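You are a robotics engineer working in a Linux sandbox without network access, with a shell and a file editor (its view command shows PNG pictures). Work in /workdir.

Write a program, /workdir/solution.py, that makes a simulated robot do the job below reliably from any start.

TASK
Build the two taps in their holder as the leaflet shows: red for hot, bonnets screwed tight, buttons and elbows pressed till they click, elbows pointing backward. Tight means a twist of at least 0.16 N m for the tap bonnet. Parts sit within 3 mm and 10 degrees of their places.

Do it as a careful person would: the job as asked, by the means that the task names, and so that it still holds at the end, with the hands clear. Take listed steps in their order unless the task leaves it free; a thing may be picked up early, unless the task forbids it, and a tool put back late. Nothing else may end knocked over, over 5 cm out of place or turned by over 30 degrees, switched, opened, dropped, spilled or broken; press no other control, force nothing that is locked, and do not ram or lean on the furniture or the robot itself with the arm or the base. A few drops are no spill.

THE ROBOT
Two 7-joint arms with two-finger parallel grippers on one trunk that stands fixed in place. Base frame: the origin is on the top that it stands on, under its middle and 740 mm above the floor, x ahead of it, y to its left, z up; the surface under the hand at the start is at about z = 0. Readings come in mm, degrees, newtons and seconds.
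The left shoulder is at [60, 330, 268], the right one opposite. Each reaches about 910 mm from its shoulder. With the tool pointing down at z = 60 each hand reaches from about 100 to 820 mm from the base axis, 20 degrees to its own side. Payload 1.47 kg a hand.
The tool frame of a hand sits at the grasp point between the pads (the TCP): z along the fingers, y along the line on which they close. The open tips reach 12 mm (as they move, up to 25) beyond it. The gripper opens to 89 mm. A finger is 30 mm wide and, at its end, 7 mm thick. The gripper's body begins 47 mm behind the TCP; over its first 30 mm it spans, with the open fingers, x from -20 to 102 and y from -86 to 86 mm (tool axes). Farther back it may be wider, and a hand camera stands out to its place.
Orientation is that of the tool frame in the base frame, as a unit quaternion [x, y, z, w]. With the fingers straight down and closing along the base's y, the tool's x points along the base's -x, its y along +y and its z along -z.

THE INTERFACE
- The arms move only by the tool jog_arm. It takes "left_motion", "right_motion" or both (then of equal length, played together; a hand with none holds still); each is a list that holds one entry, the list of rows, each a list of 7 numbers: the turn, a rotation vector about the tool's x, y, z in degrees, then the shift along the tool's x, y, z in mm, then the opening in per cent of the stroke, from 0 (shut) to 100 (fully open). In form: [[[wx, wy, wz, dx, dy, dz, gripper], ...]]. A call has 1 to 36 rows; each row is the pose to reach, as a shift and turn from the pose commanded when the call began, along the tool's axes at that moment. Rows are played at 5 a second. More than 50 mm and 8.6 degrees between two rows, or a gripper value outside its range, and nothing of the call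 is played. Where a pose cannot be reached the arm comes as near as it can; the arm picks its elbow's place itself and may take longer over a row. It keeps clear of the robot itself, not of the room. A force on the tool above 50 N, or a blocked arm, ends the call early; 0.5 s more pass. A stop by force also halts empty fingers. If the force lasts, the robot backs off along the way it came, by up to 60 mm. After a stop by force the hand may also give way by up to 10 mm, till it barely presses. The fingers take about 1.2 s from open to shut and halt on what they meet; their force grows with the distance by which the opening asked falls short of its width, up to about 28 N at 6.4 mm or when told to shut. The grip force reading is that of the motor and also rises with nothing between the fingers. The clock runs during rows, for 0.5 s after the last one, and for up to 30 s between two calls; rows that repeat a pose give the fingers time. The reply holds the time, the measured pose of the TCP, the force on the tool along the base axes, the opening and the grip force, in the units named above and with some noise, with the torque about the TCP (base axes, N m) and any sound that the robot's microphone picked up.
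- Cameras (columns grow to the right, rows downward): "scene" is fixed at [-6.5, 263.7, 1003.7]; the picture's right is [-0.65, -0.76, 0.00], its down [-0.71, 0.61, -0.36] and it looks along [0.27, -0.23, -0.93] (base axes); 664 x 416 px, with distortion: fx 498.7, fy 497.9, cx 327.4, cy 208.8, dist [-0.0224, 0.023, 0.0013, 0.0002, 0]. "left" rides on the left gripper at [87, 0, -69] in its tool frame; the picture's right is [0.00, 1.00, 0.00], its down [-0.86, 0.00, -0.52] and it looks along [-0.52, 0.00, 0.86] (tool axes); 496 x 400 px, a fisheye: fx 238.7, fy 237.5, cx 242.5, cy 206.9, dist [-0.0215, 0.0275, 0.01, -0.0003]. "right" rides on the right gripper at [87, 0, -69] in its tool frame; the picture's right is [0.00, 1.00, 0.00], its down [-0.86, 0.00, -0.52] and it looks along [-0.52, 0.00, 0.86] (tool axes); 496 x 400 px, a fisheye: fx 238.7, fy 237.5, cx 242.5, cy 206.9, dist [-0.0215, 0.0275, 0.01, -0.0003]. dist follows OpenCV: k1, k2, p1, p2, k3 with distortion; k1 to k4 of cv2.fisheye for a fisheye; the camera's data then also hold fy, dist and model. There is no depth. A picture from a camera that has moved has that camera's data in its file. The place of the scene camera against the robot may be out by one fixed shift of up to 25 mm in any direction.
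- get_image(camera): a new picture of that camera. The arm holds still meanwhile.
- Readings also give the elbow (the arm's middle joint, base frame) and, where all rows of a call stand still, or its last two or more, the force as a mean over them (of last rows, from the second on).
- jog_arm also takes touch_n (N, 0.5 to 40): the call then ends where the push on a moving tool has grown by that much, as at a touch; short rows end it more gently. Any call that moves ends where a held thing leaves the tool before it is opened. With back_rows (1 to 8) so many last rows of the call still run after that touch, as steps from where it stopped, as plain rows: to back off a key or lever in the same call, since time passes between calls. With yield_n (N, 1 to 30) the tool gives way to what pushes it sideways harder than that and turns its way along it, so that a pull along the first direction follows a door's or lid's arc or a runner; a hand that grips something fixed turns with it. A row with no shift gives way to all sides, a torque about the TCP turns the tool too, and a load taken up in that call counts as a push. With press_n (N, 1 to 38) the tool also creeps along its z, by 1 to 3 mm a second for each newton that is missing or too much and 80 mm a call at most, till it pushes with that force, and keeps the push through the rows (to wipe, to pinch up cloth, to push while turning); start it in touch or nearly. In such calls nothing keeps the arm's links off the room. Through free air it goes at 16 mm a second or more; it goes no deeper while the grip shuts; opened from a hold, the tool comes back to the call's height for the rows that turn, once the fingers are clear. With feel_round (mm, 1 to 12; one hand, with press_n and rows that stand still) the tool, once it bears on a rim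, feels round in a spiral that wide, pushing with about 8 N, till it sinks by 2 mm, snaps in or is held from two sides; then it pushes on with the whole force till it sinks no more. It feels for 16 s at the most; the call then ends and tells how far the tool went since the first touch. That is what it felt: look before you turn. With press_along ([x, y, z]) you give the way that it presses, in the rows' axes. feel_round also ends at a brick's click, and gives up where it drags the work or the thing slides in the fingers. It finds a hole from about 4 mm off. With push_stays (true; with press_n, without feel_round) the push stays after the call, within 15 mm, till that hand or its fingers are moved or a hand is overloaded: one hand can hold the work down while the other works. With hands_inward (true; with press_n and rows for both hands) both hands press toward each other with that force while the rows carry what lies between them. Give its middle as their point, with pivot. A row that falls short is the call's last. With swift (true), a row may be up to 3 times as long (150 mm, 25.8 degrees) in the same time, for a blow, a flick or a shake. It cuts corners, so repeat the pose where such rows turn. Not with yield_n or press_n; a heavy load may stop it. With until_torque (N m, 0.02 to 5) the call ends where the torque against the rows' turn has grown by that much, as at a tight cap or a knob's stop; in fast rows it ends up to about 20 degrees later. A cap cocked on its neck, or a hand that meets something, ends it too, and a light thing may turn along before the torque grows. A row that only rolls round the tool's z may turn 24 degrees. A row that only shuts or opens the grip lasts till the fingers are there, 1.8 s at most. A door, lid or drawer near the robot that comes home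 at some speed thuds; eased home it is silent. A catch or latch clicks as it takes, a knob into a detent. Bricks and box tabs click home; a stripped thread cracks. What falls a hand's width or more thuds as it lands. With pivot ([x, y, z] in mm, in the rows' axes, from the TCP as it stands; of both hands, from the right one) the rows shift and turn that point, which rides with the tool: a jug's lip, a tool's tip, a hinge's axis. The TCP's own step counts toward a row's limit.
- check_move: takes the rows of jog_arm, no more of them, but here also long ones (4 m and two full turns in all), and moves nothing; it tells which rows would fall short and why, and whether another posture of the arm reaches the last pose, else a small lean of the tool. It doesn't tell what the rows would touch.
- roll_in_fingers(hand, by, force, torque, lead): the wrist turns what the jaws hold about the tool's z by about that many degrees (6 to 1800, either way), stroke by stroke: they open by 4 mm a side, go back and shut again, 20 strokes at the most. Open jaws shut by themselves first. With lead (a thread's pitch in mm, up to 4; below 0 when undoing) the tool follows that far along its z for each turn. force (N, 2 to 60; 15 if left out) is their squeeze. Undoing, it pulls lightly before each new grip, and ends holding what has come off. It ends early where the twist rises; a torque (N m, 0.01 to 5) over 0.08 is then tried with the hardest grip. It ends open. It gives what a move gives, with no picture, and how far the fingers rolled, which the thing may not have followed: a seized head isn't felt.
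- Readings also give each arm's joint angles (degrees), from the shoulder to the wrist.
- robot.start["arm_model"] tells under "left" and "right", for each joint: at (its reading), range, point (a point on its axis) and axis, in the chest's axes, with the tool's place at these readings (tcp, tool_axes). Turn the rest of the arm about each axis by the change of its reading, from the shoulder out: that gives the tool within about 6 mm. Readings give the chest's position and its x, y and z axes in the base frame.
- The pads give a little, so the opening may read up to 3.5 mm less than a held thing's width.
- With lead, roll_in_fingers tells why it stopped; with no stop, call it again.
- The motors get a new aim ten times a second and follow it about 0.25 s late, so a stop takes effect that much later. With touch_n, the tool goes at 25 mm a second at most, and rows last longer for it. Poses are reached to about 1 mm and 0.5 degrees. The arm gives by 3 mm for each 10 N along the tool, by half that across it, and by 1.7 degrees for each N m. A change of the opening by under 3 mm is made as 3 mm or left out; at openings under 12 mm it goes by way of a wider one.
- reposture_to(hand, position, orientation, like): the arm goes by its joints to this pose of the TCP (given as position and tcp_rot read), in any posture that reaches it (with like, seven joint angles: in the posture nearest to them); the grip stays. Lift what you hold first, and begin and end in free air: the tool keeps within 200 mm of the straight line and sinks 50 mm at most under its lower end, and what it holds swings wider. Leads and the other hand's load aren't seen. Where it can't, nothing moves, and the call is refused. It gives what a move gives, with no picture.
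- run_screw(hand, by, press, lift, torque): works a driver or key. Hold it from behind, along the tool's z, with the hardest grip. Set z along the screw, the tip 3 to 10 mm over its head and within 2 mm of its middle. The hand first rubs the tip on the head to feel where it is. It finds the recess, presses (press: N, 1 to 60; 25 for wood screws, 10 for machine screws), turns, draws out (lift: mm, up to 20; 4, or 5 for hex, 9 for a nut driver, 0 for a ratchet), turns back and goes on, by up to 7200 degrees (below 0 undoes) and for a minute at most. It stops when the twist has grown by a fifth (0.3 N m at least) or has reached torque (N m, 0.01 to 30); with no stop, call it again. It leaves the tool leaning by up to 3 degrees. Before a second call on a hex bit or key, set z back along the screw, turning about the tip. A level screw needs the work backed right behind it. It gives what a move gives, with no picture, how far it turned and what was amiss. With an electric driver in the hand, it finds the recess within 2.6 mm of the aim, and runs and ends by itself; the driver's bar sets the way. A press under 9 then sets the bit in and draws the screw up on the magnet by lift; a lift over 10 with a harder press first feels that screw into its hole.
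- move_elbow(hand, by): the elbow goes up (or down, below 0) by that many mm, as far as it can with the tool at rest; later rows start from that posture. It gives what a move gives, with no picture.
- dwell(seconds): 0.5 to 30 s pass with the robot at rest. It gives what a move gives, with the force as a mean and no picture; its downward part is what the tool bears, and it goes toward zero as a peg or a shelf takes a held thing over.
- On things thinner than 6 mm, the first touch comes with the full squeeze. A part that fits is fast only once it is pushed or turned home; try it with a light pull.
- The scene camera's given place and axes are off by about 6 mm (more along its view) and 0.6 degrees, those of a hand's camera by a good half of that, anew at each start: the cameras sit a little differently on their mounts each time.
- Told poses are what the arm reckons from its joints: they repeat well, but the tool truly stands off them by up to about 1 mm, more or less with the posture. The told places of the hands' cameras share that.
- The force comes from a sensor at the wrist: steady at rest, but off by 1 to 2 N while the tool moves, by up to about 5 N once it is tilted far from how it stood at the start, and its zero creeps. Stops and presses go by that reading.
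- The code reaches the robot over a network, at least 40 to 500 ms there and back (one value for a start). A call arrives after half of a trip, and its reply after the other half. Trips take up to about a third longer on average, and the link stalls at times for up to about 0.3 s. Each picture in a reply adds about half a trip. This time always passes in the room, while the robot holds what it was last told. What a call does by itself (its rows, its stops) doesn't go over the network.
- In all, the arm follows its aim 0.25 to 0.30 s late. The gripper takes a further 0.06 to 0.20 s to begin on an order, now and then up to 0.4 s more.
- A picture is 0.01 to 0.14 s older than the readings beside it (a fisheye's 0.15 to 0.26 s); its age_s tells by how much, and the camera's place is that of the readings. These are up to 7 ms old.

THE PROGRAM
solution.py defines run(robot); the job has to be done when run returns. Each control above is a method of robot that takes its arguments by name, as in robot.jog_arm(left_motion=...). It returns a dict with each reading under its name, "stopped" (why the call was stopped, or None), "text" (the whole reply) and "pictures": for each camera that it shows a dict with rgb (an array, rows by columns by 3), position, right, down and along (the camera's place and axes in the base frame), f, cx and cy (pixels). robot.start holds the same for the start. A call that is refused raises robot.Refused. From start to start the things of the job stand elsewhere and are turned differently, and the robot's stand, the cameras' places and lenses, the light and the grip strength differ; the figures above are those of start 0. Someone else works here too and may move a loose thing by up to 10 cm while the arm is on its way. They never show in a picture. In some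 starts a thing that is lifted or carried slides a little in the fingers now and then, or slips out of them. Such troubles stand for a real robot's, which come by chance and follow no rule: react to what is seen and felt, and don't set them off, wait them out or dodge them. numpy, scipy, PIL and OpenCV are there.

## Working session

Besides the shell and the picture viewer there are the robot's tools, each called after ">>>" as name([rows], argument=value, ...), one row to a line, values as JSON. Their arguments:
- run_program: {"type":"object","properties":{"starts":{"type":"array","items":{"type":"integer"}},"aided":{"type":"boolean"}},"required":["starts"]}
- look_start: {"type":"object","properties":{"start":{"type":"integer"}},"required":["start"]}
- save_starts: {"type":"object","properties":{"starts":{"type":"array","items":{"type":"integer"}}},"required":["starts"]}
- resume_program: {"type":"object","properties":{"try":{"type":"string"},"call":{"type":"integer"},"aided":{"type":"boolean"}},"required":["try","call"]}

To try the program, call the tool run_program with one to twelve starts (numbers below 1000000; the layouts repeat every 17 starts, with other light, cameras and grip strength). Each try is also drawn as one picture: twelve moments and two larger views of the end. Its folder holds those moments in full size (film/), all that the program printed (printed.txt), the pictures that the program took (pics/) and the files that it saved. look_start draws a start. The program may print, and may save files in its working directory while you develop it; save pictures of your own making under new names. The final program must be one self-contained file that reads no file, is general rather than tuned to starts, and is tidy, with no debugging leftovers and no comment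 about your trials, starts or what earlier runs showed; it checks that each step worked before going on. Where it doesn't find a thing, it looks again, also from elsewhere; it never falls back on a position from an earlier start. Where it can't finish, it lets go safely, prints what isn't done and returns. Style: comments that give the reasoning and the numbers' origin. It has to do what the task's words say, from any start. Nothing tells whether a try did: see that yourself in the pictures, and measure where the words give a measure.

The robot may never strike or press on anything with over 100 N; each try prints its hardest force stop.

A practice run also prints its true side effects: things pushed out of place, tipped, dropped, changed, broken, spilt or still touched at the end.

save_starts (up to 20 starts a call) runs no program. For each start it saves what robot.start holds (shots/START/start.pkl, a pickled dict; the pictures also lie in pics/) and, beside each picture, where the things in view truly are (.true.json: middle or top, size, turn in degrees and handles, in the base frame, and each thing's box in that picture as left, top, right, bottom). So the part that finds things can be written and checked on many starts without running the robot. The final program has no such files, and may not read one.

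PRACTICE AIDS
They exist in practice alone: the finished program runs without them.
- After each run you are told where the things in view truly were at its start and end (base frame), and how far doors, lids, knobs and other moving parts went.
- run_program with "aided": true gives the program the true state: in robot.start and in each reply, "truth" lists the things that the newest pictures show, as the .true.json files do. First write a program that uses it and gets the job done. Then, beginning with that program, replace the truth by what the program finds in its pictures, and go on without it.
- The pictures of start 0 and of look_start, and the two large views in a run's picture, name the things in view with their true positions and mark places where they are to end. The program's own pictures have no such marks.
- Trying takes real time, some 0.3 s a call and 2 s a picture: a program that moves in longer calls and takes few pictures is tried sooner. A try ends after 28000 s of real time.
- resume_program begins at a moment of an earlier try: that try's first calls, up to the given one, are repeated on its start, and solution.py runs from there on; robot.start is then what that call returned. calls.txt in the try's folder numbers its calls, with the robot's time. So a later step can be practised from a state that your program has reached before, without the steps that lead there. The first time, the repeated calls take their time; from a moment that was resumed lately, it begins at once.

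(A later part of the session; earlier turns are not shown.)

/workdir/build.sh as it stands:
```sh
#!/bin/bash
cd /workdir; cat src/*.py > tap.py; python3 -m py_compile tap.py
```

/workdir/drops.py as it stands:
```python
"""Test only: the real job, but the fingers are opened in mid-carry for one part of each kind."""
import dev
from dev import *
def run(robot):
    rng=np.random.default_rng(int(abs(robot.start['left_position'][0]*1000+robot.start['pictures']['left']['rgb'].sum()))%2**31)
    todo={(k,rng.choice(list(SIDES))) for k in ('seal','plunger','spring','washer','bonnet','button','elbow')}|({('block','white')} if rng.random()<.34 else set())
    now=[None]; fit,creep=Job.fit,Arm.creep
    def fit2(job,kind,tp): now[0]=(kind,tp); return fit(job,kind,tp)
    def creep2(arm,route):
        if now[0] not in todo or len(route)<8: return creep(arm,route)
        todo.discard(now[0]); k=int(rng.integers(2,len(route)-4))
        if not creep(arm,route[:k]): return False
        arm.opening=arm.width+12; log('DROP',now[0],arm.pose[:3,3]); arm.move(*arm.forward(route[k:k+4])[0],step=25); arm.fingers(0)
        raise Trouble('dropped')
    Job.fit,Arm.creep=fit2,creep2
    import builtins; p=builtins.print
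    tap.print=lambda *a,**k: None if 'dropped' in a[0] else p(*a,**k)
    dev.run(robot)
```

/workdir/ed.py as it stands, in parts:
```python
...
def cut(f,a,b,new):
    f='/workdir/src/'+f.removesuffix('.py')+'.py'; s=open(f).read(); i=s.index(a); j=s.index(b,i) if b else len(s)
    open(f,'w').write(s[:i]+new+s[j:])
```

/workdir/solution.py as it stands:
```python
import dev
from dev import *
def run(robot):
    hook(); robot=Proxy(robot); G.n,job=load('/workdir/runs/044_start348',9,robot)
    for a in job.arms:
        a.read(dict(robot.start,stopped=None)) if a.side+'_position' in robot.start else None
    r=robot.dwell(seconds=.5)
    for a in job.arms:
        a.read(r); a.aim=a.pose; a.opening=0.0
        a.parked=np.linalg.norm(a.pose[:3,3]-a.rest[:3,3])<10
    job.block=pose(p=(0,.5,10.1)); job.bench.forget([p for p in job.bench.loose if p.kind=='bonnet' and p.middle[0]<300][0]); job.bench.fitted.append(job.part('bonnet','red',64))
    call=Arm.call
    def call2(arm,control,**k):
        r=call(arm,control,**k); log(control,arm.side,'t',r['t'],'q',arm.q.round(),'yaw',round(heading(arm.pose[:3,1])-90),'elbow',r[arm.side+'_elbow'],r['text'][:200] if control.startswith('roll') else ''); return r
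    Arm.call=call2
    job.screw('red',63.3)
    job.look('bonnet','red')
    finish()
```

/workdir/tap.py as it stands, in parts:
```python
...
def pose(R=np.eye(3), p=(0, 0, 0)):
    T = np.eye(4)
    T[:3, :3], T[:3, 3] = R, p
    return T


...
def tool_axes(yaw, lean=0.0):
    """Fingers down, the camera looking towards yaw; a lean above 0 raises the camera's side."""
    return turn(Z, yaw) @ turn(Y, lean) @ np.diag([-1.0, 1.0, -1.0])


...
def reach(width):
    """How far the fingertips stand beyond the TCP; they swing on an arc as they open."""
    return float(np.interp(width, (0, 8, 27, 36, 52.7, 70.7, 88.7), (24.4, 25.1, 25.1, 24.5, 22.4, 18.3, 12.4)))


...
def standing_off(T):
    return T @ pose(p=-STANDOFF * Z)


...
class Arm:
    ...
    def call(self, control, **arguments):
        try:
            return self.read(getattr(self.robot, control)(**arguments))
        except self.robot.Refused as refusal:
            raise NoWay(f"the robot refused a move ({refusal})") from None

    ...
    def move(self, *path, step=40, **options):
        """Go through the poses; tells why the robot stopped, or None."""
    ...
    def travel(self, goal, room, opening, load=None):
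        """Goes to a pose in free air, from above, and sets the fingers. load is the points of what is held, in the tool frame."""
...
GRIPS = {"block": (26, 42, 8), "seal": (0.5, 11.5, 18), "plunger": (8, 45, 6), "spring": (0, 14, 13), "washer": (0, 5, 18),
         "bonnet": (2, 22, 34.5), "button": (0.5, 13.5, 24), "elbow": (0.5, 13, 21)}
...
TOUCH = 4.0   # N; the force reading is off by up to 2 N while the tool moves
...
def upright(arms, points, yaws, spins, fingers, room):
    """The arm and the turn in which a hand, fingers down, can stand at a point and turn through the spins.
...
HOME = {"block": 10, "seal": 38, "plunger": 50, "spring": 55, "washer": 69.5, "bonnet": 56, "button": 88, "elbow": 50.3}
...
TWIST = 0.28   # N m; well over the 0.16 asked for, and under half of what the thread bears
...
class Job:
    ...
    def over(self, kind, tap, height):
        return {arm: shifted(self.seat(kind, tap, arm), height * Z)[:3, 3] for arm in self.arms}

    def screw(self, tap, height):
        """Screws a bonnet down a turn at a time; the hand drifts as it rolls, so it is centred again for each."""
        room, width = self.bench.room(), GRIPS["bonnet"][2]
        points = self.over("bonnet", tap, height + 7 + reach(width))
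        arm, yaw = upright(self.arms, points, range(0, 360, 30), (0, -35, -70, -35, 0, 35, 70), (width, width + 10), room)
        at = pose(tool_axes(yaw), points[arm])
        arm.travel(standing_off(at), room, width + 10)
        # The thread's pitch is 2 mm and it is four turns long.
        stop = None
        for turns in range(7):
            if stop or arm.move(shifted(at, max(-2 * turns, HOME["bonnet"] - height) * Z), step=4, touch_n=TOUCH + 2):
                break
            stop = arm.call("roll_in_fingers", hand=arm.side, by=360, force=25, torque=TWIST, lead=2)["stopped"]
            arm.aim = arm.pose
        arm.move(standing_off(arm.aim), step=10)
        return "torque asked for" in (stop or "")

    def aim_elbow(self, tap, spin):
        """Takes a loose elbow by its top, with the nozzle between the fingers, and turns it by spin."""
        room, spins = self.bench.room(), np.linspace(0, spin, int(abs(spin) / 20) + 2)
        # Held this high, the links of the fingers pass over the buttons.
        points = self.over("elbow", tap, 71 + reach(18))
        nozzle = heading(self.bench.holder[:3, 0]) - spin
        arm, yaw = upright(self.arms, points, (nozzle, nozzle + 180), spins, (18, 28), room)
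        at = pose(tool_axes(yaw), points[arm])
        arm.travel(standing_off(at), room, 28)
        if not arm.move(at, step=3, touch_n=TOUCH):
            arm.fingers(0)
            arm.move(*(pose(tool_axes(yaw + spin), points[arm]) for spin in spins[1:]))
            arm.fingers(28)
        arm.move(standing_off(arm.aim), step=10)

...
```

```bash
cd /workdir; cat sol_drops.py; echo; cat sol_dev.py; sed -i '1i import sys; sys.path.insert(0,"/workdir")' solution.py; head -3 solution.py
```

```text
import sys
sys.path.insert(0,'/workdir')
from drops import run

import sys
sys.path.insert(0,'/workdir')
from dev import run
import sys; sys.path.insert(0,"/workdir")
import dev
from dev import *
```

>>> resume_program(try="runs/044_start348", call=1067)

```text
start 348: the program ran to its end; ended at 1557 s after 29 calls; force stops 0; side effects: none; picture: runs/046_start348/film.png
truly, at the start (base frame, mm): tap block middle [342.0, -110.0, 28.0], turned -165.0 degrees; valve seal middle [430.0, 26.0, 6.0], turned -160.0 degrees; red plunger middle [405.0, 428.0, 23.0], turned -152.0 degrees; spring middle [317.0, 207.0, 13.0], turned 58.0 degrees; brass washer middle [366.0, 278.0, 16.0], turned -92.0 degrees; valve seal middle [437.0, 291.0, 12.0], turned -66.0 degrees; blue plunger middle [197.0, 160.0, 23.0], turned 70.0 degrees; spring middle [337.0, 340.0, 13.0], turned -135.0 degrees; brass washer middle [365.0, 218.0, 16.0], turned -92.0 degrees; tap bonnet middle [249.0, -256.0, 12.0], turned 121.0 degrees; red push button middle [467.0, 95.0, 7.0], turned -20.0 degrees; red hose elbow middle [506.0, -258.0, 8.0], turned 70.0 degrees; tap bonnet middle [428.0, -238.0, 12.0], turned -103.0 degrees; blue push button middle [295.0, 388.0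, 7.0], turned -90.0 degrees; blue hose elbow middle [338.0, -267.0, 8.0], turned -79.0 degrees; tap leaflet middle [613.0, 27.0, 133.0], turned -87.0 degrees
truly, at the end (base frame, mm): tap block middle [320.0, 30.0, 38.0], turned -89.0 degrees; red plunger middle [298.0, 72.0, 73.0], turned 158.0 degrees; spring middle [297.0, -12.0, 62.0], turned 29.0 degrees; brass washer middle [298.0, -12.0, 72.0], turned 1.0 degrees; blue plunger middle [298.0, -12.0, 73.0], turned 56.0 degrees; tap bonnet middle [298.0, 72.0, 68.0], turned 151.0 degrees; red hose elbow middle [506.0, -258.0, 8.0], turned 70.0 degrees; tap bonnet middle [428.0, -238.0, 12.0], turned -103.0 degrees; blue push button middle [295.0, 388.0, 7.0], turned -90.0 degrees; blue hose elbow middle [338.0, -267.0, 8.0], turned -79.0 degrees; parts board middle [339.0, 279.0, 7.0], turned -92.0 degrees; filter housing middle [268.0, 492.0, 58.0], turned -90.0 degrees; tap leaflet middle [613.0, 27.0, 133.0], turned -87.0 degrees
```

```bash
cd /workdir; cut -c1-330 runs/046_start348/log.txt
```

```text
1021 reposture_to left t 1404.9 q [ 45. -19.   3. 141.   0.  58.  77.] yaw -150 elbow [25.1, 362.0, 562.0] 
1022 reposture_to left t 1406.1 q [ 44. -14.   3. 149.   1.  45.  77.] yaw -150 elbow [43.2, 342.1, 564.9] 
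1023 jog_arm left t 1407.7 q [ 44. -14.   3. 149.   1.  45.  77.] yaw -150 elbow [43.0, 343.0, 565.0] 
1024 jog_arm left t 1408.5 q [ 44. -14.   3. 150.   1.  44.  77.] yaw -150 elbow [44.9, 340.0, 565.1] 
1025 jog_arm left t 1410.7 q [ 44. -10.   4. 152.   1.  38.  77.] yaw -150 elbow [60.2, 325.1, 565.9] 
1026 roll_in_fingers left t 1431.2 q [  52.   -9.   -5.  152.   -1.   37. -101.] yaw 30 elbow [67.0, 328.0, 565.9] t: 1431.2
left_position: [298.0, 71.7, 93.4]
left_tcp_rot: [-0.261, 0.965, 0.0, 0.0]
left_contact_force: [-0.6, 0.1, 0.7]
left_mean force: [-0.46, 0.16, 0.67]
left_wrist_torque: [-0.02, -0.08, -0.02]

1027 jog_arm left t 1436.5 q [ 33. -10.  15. 152.   4.  38.  75.] yaw -150 elbow [53.9, 318.0, 564.9] 
1028 roll_in_fingers left t 1456.7 q [  45.   -9.    2.  152.    0.   37. -103.] yaw 30 elbow [63.0, 323.9, 565.9] t: 1456.7
left_position: [297.8, 71.7, 92.2]
left_tcp_rot: [-0.261, 0.965, -0.002, 0.002]
left_contact_force: [0.0, 0.1, 0.5]
left_mean force: [-0.03, 0.28, 0.49]
left_wrist_torque: [-0.03, 0.01, -0.0
1029 jog_arm left t 1461.9 q [ 27.  -9.  21. 151.   5.  37.  74.] yaw -150 elbow [53.8, 311.9, 565.1] 
1030 roll_in_fingers left t 1482.5 q [  40.   -8.    7.  152.    1.   36. -103.] yaw 30 elbow [62.0, 319.9, 565.8] t: 1482.5
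left_position: [297.5, 71.0, 89.8]
left_tcp_rot: [-0.258, 0.966, 0.001, 0.004]
left_contact_force: [-0.1, 0.0, 0.4]
left_mean force: [-0.02, 0.39, 0.61]
left_wrist_torque: [0.0, 0.0, -0.02]

1031 jog_arm left t 1486.7 q [ 138.  -94.  -77.  144.  -81.  100. -175.] yaw -98 elbow [311.8, 489.0, 261.9] 
1032 roll_in_fingers left t 1525.9 q [120. -27. -75. 149. -38.  45. -22.] yaw 82 elbow [164.9, 411.0, 535.1] t: 1525.9
left_position: [298.5, 71.9, 89.5]
left_tcp_rot: [-0.659, 0.752, 0.002, 0.0]
left_contact_force: [-0.2, 0.4, 0.4]
left_mean force: [0.01, 0.7, 0.4]
left_wrist_torque: [-0.07, -0.02, -0.02]
l
1033 jog_arm left t 1529.7 q [ 96. -13. -50. 152. -16.  37.  89.] yaw -150 elbow [104.0, 357.1, 560.9] 
1034    * roll_in_fingers the twist at the wrist rose to the torque asked for  [0.0, 0.6, 0.6]
1034 roll_in_fingers left t 1543.1 q [ 96. -12. -51. 152. -16.  37.  75.] yaw -164 elbow [104.1, 355.8, 561.2] t: 1543.1
left_position: [299.1, 71.7, 88.1]
left_tcp_rot: [0.99, 0.139, -0.002, 0.002]
left_contact_force: [0.0, 0.6, 0.6]
left_mean force: [-0.46, 0.41, 0.79]
left_wrist_torque: [-0.09, 0.0, -0.01]

1035 jog_arm left t 1544.3 q [ 93. -18. -47. 150. -19.  44.  77.] yaw -164 elbow [101.8, 386.0, 556.8] 
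1035  screwed True
1036 jog_arm left t 1545.2 q [ 92. -20. -45. 148. -19.  48.  78.] yaw -164 elbow [99.9, 395.8, 556.0] 
1037 reposture_to left t 1547.1 q [ 59. -14.   4. 136.   0.  58.  79.] yaw -164 elbow [46.0, 346.1, 565.1] 
1038 reposture_to left t 1548.2 q [ 59.  -9.   5. 145.   1.  45.  79.] yaw -164 elbow [57.9, 324.0, 565.9] 
1039 jog_arm left t 1549.8 q [ 59.  -9.   5. 145.   1.  44.  79.] yaw -164 elbow [57.9, 324.0, 565.9] 
1040 dwell left t 1550.8 q [ 59.  -9.   5. 145.   1.  44.  79.] yaw -164 elbow [57.9, 324.0, 565.9] 
1042 reposture_to left t 1552.1 q [ 60. -22.   2. 154.   1.  48.  77.] yaw -164 elbow [27.9, 382.8, 559.0] 
1043 dwell left t 1553.2 q [ 60. -22.   2. 154.   1.  48.  77.] yaw -164 elbow [27.9, 382.1, 559.0] 
1045 reposture_to left t 1554.6 q [ 56. -39.   3. 156.   0.  63.  74.] yaw -164 elbow [-20.9, 447.9, 528.9] 
1046 reposture_to left t 1555.6 q [ 56. -34.   3. 164.   2.  50.  73.] yaw -164 elbow [-8.1, 427.0, 540.9] 
1047 dwell left t 1556.8 q [ 56. -34.   3. 164.   2.  50.  73.] yaw -164 elbow [-8.1, 427.0, 540.9] 
1048  look bonnet block [ 0.3  0.2 10.2] [-0.4 -0.1  0.4] part [-0.2 42.  55.6] rot [-0.6  0.3  0.3] score 0.80  stem 
1048 END t1557 cpu2
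```

```bash
cd /workdir
python3 - <<'E'
import glob
for f in sorted(glob.glob('runs/039*/calls.txt')+glob.glob('runs/040*/calls.txt')):
    L=[l.split() for l in open(f) if l[0].isdigit()]
    print(f[5:17],[round(float(b[1])-float(a[1])) for a,b in zip(L,L[1:]) if b[3].startswith('roll')])
E
python3 - <<'E'
from ed import *
cut('80_job','    def screw(self','    def aim_elbow','''    def screw(self, tap, height):
        """Screws a bonnet down a turn at a time; the hand drifts as it rolls, so it is set on anew for each."""
        room, width = self.bench.room(), GRIPS["bonnet"][2]
        points = self.over("bonnet", tap, height + 7 + reach(width))
        # The robot rolls in strokes of half a turn; if the wrist has no range for that, it swings the elbow low.
        arm, yaw = upright(self.arms, points, range(0, 360, 30), range(15, -196, -35), (width, width + 10), room)
        # The thread's pitch is 2 mm and it is four turns long.
        for turns in range(7):
            at = pose(tool_axes(yaw), points[arm] - min(2 * turns, height - HOME["bonnet"]) * Z)
            arm.travel(standing_off(at), room, width + 10)
            stop = arm.move(at, step=4, touch_n=TOUCH + 2)
            stop = stop or arm.call("roll_in_fingers", hand=arm.side, by=360, force=25, torque=TWIST, lead=2)["stopped"]
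            arm.aim = arm.pose
            arm.move(standing_off(arm.aim), step=10)
            if stop:
                return "torque asked for" in stop
        return False

''')
E
cat ed.py; ./build.sh; grep -n -A22 "def screw" tap.py
```

```text
039_start306 [21, 21, 40, 30, 21, 40, 21, 48]
039_start307 [30, 31, 30, 38, 30, 30, 30, 39]
039_start308 [21, 40, 21, 48, 21, 21, 40, 29]
039_start309 [30, 31, 31, 39, 30, 30, 30, 38]
039_start310 [30, 31, 30, 39, 31, 31, 30, 30, 13]
039_start311 [31, 31, 30, 39, 21, 40, 21, 48]
039_start313 [21, 40, 21, 48, 30, 30, 30, 39]
039_start318 []
039_start319 [21, 39, 21, 21, 23, 21, 21, 39, 29]
039_start320 [21, 39, 21, 21, 13, 21, 40, 20, 48]
039_start321 [30, 31, 30, 39, 30, 30, 30, 38]
039_start322 [30, 30, 30, 38, 21, 39, 21, 47]
040_start318 [31, 31, 31, 40, 30, 31, 30, 39]
040_start323 [21, 40, 21, 48, 22, 40, 21, 30]
040_start329 [31, 30, 31, 39, 31, 31, 31, 31, 14]
040_start331 [30, 30, 29, 39, 21, 21, 39, 28]
040_start332 [21, 40, 21, 48, 30, 30, 30, 39]
040_start333 [21, 21, 40, 30, 30, 30, 30, 39]
040_start334 [30, 29, 29, 38, 29, 30, 30, 30, 13]
040_start335 [31, 31, 31, 40, 30, 31, 31, 31, 14]
040_start336 [30, 30, 30, 39, 21, 40, 21, 47]
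040_start337 [21, 21, 39, 21, 14, 21, 39, 20, 29]
040_start338 [31, 31, 31, 39, 31, 31, 31, 40]
040_start339 [30, 30, 30, 39, 21, 40, 21, 47]
def sub(f,*pairs):
    f='/workdir/src/'+f.removesuffix('.py')+'.py' if not f.startswith('/') else f
    s=open(f).read()
    for a,b in pairs:
        assert s.count(a)==1,(f,a,s.count(a))
        s=s.replace(a,b)
    open(f,'w').write(s)
def cut(f,a,b,new):
    f='/workdir/src/'+f.removesuffix('.py')+'.py'; s=open(f).read(); i=s.index(a); j=s.index(b,i) if b else len(s)
    open(f,'w').write(s[:i]+new+s[j:])
2152:    def screw(self, tap, height):
2153-        """Screws a bonnet down a turn at a time; the hand drifts as it rolls, so it is set on anew for each."""
2154-        room, width = self.bench.room(), GRIPS["bonnet"][2]
2155-        points = self.over("bonnet", tap, height + 7 + reach(width))
2156-        # The robot rolls in strokes of half a turn; if the wrist has no range for that, it swings the elbow low.
2157-        arm, yaw = upright(self.arms, points, range(0, 360, 30), range(15, -196, -35), (width, width + 10), room)
2158-        # The thread's pitch is 2 mm and it is four turns long.
2159-        for turns in range(7):
2160-            at = pose(tool_axes(yaw), points[arm] - min(2 * turns, height - HOME["bonnet"]) * Z)
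2161-            arm.travel(standing_off(at), room, width + 10)
2162-            stop = arm.move(at, step=4, touch_n=TOUCH + 2)
2163-            stop = stop or arm.call("roll_in_fingers", hand=arm.side, by=360, force=25, torque=TWIST, lead=2)["stopped"]
2164-            arm.aim = arm.pose
2165-            arm.move(standing_off(arm.aim), step=10)
2166-            if stop:
2167-                return "torque asked for" in stop
2168-        return False
2169-
2170-    def aim_elbow(self, tap, spin):
2171-        """Takes a loose elbow by its top, with the nozzle between the fingers, and turns it by spin."""
2172-        room, spins = self.bench.room(), np.linspace(0, spin, int(abs(spin) / 20) + 2)
2173-        # Held this high, the links of the fingers pass over the buttons.
2174-        points = self.over("elbow", tap, 71 + reach(18))
```

```bash
cd /workdir; sed -i "s/,r\['text'\]\[:200\] if control.startswith('roll') else ''//" solution.py; cat solution.py | tail -8
```

```text
    job.block=pose(p=(0,.5,10.1)); job.bench.forget([p for p in job.bench.loose if p.kind=='bonnet' and p.middle[0]<300][0]); job.bench.fitted.append(job.part('bonnet','red',64))
    call=Arm.call
    def call2(arm,control,**k):
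        r=call(arm,control,**k); log(control,arm.side,'t',r['t'],'q',arm.q.round(),'yaw',round(heading(arm.pose[:3,1])-90),'elbow',r[arm.side+'_elbow']); return r
    Arm.call=call2
    job.screw('red',63.3)
    job.look('bonnet','red')
    finish()
```

>>> resume_program(try="runs/044_start348", call=1067)

```text
start 348: the program ran to its end; ended at 1544 s after 40 calls; force stops 0; side effects: none; picture: runs/047_start348/film.png
truly, at the start (base frame, mm): tap block middle [342.0, -110.0, 28.0], turned -165.0 degrees; valve seal middle [430.0, 26.0, 6.0], turned -160.0 degrees; red plunger middle [405.0, 428.0, 23.0], turned -152.0 degrees; spring middle [317.0, 207.0, 13.0], turned 58.0 degrees; brass washer middle [366.0, 278.0, 16.0], turned -92.0 degrees; valve seal middle [437.0, 291.0, 12.0], turned -66.0 degrees; blue plunger middle [197.0, 160.0, 23.0], turned 70.0 degrees; spring middle [337.0, 340.0, 13.0], turned -135.0 degrees; brass washer middle [365.0, 218.0, 16.0], turned -92.0 degrees; tap bonnet middle [249.0, -256.0, 12.0], turned 121.0 degrees; red push button middle [467.0, 95.0, 7.0], turned -20.0 degrees; red hose elbow middle [506.0, -258.0, 8.0], turned 70.0 degrees; tap bonnet middle [428.0, -238.0, 12.0], turned -103.0 degrees; blue push button middle [295.0, 388.0, 7.0], turned -90.0 degrees; blue hose elbow middle [338.0, -267.0, 8.0], turned -79.0 degrees; tap leaflet middle [613.0, 27.0, 133.0], turned -87.0 degrees
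truly, at the end (base frame, mm): tap block middle [321.0, 30.0, 38.0], turned -90.0 degrees; red plunger middle [298.0, 72.0, 73.0], turned 158.0 degrees; spring middle [297.0, -12.0, 62.0], turned 29.0 degrees; brass washer middle [298.0, -12.0, 72.0], turned 1.0 degrees; blue plunger middle [298.0, -12.0, 73.0], turned 56.0 degrees; tap bonnet middle [298.0, 72.0, 68.0], turned 151.0 degrees; red push button middle [467.0, 95.0, 7.0], turned -20.0 degrees; red hose elbow middle [506.0, -258.0, 8.0], turned 70.0 degrees; tap bonnet middle [428.0, -238.0, 12.0], turned -103.0 degrees; blue push button middle [295.0, 388.0, 7.0], turned -90.0 degrees; blue hose elbow middle [338.0, -267.0, 8.0], turned -79.0 degrees; parts board middle [339.0, 279.0, 7.0], turned -92.0 degrees; filter housing middle [268.0, 492.0, 58.0], turned -90.0 degrees; filter housing middle [363.0, 492.0, 58.0], turned -90.0 degrees; tap leaflet middle [613.0, 27.0, 133.0], turned -87.0 degrees; filter housing middle [458.0, 492.0, 58.0], turned -90.0 degrees
```

```bash
cd /workdir; cut -c1-130 runs/047_start348/log.txt
```

```text
1021 reposture_to left t 1404.4 q [ 44. -19.   4. 140.   1.  59. 107.] yaw -120 elbow [24.0, 358.9, 562.0]
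1022 reposture_to left t 1405.5 q [ 43. -14.   5. 149.   1.  45. 106.] yaw -120 elbow [40.9, 341.9, 564.8]
1023 jog_arm left t 1407.1 q [ 43. -14.   5. 149.   1.  45. 106.] yaw -120 elbow [40.9, 341.9, 564.8]
1024 jog_arm left t 1407.9 q [ 43. -14.   5. 150.   1.  44. 106.] yaw -120 elbow [43.1, 339.9, 564.6]
1025 jog_arm left t 1410.1 q [ 42.  -9.   5. 152.   1.  38. 107.] yaw -120 elbow [59.0, 324.1, 565.9]
1026 roll_in_fingers left t 1430.9 q [ 50.  -9.  -2. 152.  -1.  37. -72.] yaw 60 elbow [65.9, 326.9, 566.1]
1027 jog_arm left t 1432.1 q [ 50. -14.  -2. 150.  -1.  44. -72.] yaw 60 elbow [50.0, 343.8, 565.0]
1028 jog_arm left t 1432.9 q [ 50. -15.  -2. 149.  -1.  46. -72.] yaw 60 elbow [46.0, 349.0, 565.0]
1029 reposture_to left t 1437.2 q [ 44. -15.   4. 149.   1.  46. 107.] yaw -120 elbow [41.0, 344.0, 565.0]
1030 jog_arm left t 1438.0 q [ 44. -13.   4. 150.   1.  44. 107.] yaw -120 elbow [44.9, 338.8, 564.9]
1031 jog_arm left t 1440.2 q [ 43.  -9.   4. 152.   1.  38. 107.] yaw -120 elbow [61.0, 323.2, 566.1]
1032 roll_in_fingers left t 1461.0 q [ 50.  -9.  -3. 152.  -1.  37. -72.] yaw 60 elbow [67.0, 326.1, 565.9]
1033 jog_arm left t 1462.3 q [ 50. -13.  -2. 150.  -1.  43. -72.] yaw 60 elbow [50.9, 343.8, 564.9]
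1034 jog_arm left t 1463.1 q [ 50. -14.  -2. 149.  -1.  45. -72.] yaw 60 elbow [46.9, 349.2, 565.1]
1035 reposture_to left t 1467.4 q [ 43. -14.   4. 149.   1.  45. 106.] yaw -120 elbow [41.2, 343.0, 565.1]
1036 jog_arm left t 1468.2 q [ 43. -13.   4. 150.   1.  43. 106.] yaw -120 elbow [44.8, 338.2, 565.2]
1037 jog_arm left t 1470.4 q [ 43.  -9.   5. 152.   1.  37. 107.] yaw -120 elbow [62.9, 321.9, 565.8]
1038 roll_in_fingers left t 1491.2 q [ 50.  -8.  -2. 152.  -1.  37. -72.] yaw 60 elbow [68.0, 323.9, 566.0]
1039 jog_arm left t 1492.4 q [ 49. -13.  -2. 150.  -1.  43. -72.] yaw 60 elbow [50.9, 343.0, 565.2]
1040 jog_arm left t 1493.2 q [ 49. -14.  -2. 150.  -1.  45. -72.] yaw 60 elbow [47.0, 347.9, 565.0]
1041 reposture_to left t 1497.5 q [ 43. -14.   4. 150.   1.  45. 106.] yaw -120 elbow [42.1, 342.1, 565.0]
1042 jog_arm left t 1498.3 q [ 43. -13.   4. 150.   1.  43. 106.] yaw -120 elbow [47.1, 337.1, 565.0]
1043 jog_arm left t 1500.5 q [ 43.  -8.   5. 152.   1.  36. 107.] yaw -120 elbow [63.9, 319.8, 565.9]
1044    * roll_in_fingers the twist at the wrist rose to the torque asked for  [-0.5, 0.4, 0.6]
1044 roll_in_fingers left t 1529.9 q [ 43.  -8.   4. 152.   1.  36. -16.] yaw -243 elbow [66.0, 319.1, 565.0]
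1045 jog_arm left t 1531.3 q [ 43. -12.   4. 150.   1.  42. -16.] yaw -243 elbow [49.0, 335.0, 565.0]
1045  screwed True
1046 jog_arm left t 1532.2 q [ 43. -15.   4. 149.   1.  46. -16.] yaw -243 elbow [40.0, 343.0, 564.9]
1047 reposture_to left t 1533.6 q [ 52. -43.   3. 158.   1.  64.  -9.] yaw -242 elbow [-40.9, 452.9, 518.8]
1048 reposture_to left t 1534.7 q [ 54. -37.   1. 166.   0.  51.  -8.] yaw -243 elbow [-20.7, 438.1, 532.9]
1049 jog_arm left t 1536.3 q [ 54. -37.   1. 166.   1.  51.  -9.] yaw -243 elbow [-20.9, 439.0, 532.9]
1050 dwell left t 1537.3 q [ 54. -37.   1. 166.   1.  51.  -9.] yaw -243 elbow [-20.9, 439.0, 532.9]
1052 reposture_to left t 1538.7 q [ 42. -40.   1. 154.  -0.  66. -20.] yaw -242 elbow [-51.0, 427.1, 526.9]
1053 reposture_to left t 1539.8 q [ 42. -35.   1. 163.   1.  52. -21.] yaw -243 elbow [-33.8, 413.0, 538.0]
1054 dwell left t 1540.8 q [ 42. -35.   1. 163.   1.  52. -21.] yaw -243 elbow [-33.8, 413.0, 538.0]
1056 reposture_to left t 1542.1 q [ 30. -32.   2. 152.   0.  61. -31.] yaw -243 elbow [-38.9, 385.0, 543.0]
1057 reposture_to left t 1543.2 q [ 32. -27.   0. 160.   0.  47. -31.] yaw -243 elbow [-12.8, 376.0, 553.0]
1058 dwell left t 1544.2 q [ 32. -27.   0. 160.   0.  47. -31.] yaw -243 elbow [-13.9, 376.9, 552.9]
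1059  look bonnet block [ 0.3  0.4 10. ] [-0.2 -0.1  0.1] part [ 0.3 42.  55.5] rot [-0.4 -0.6  1.1] score 0.83  stem 
1059 END t1544 cpu1
```

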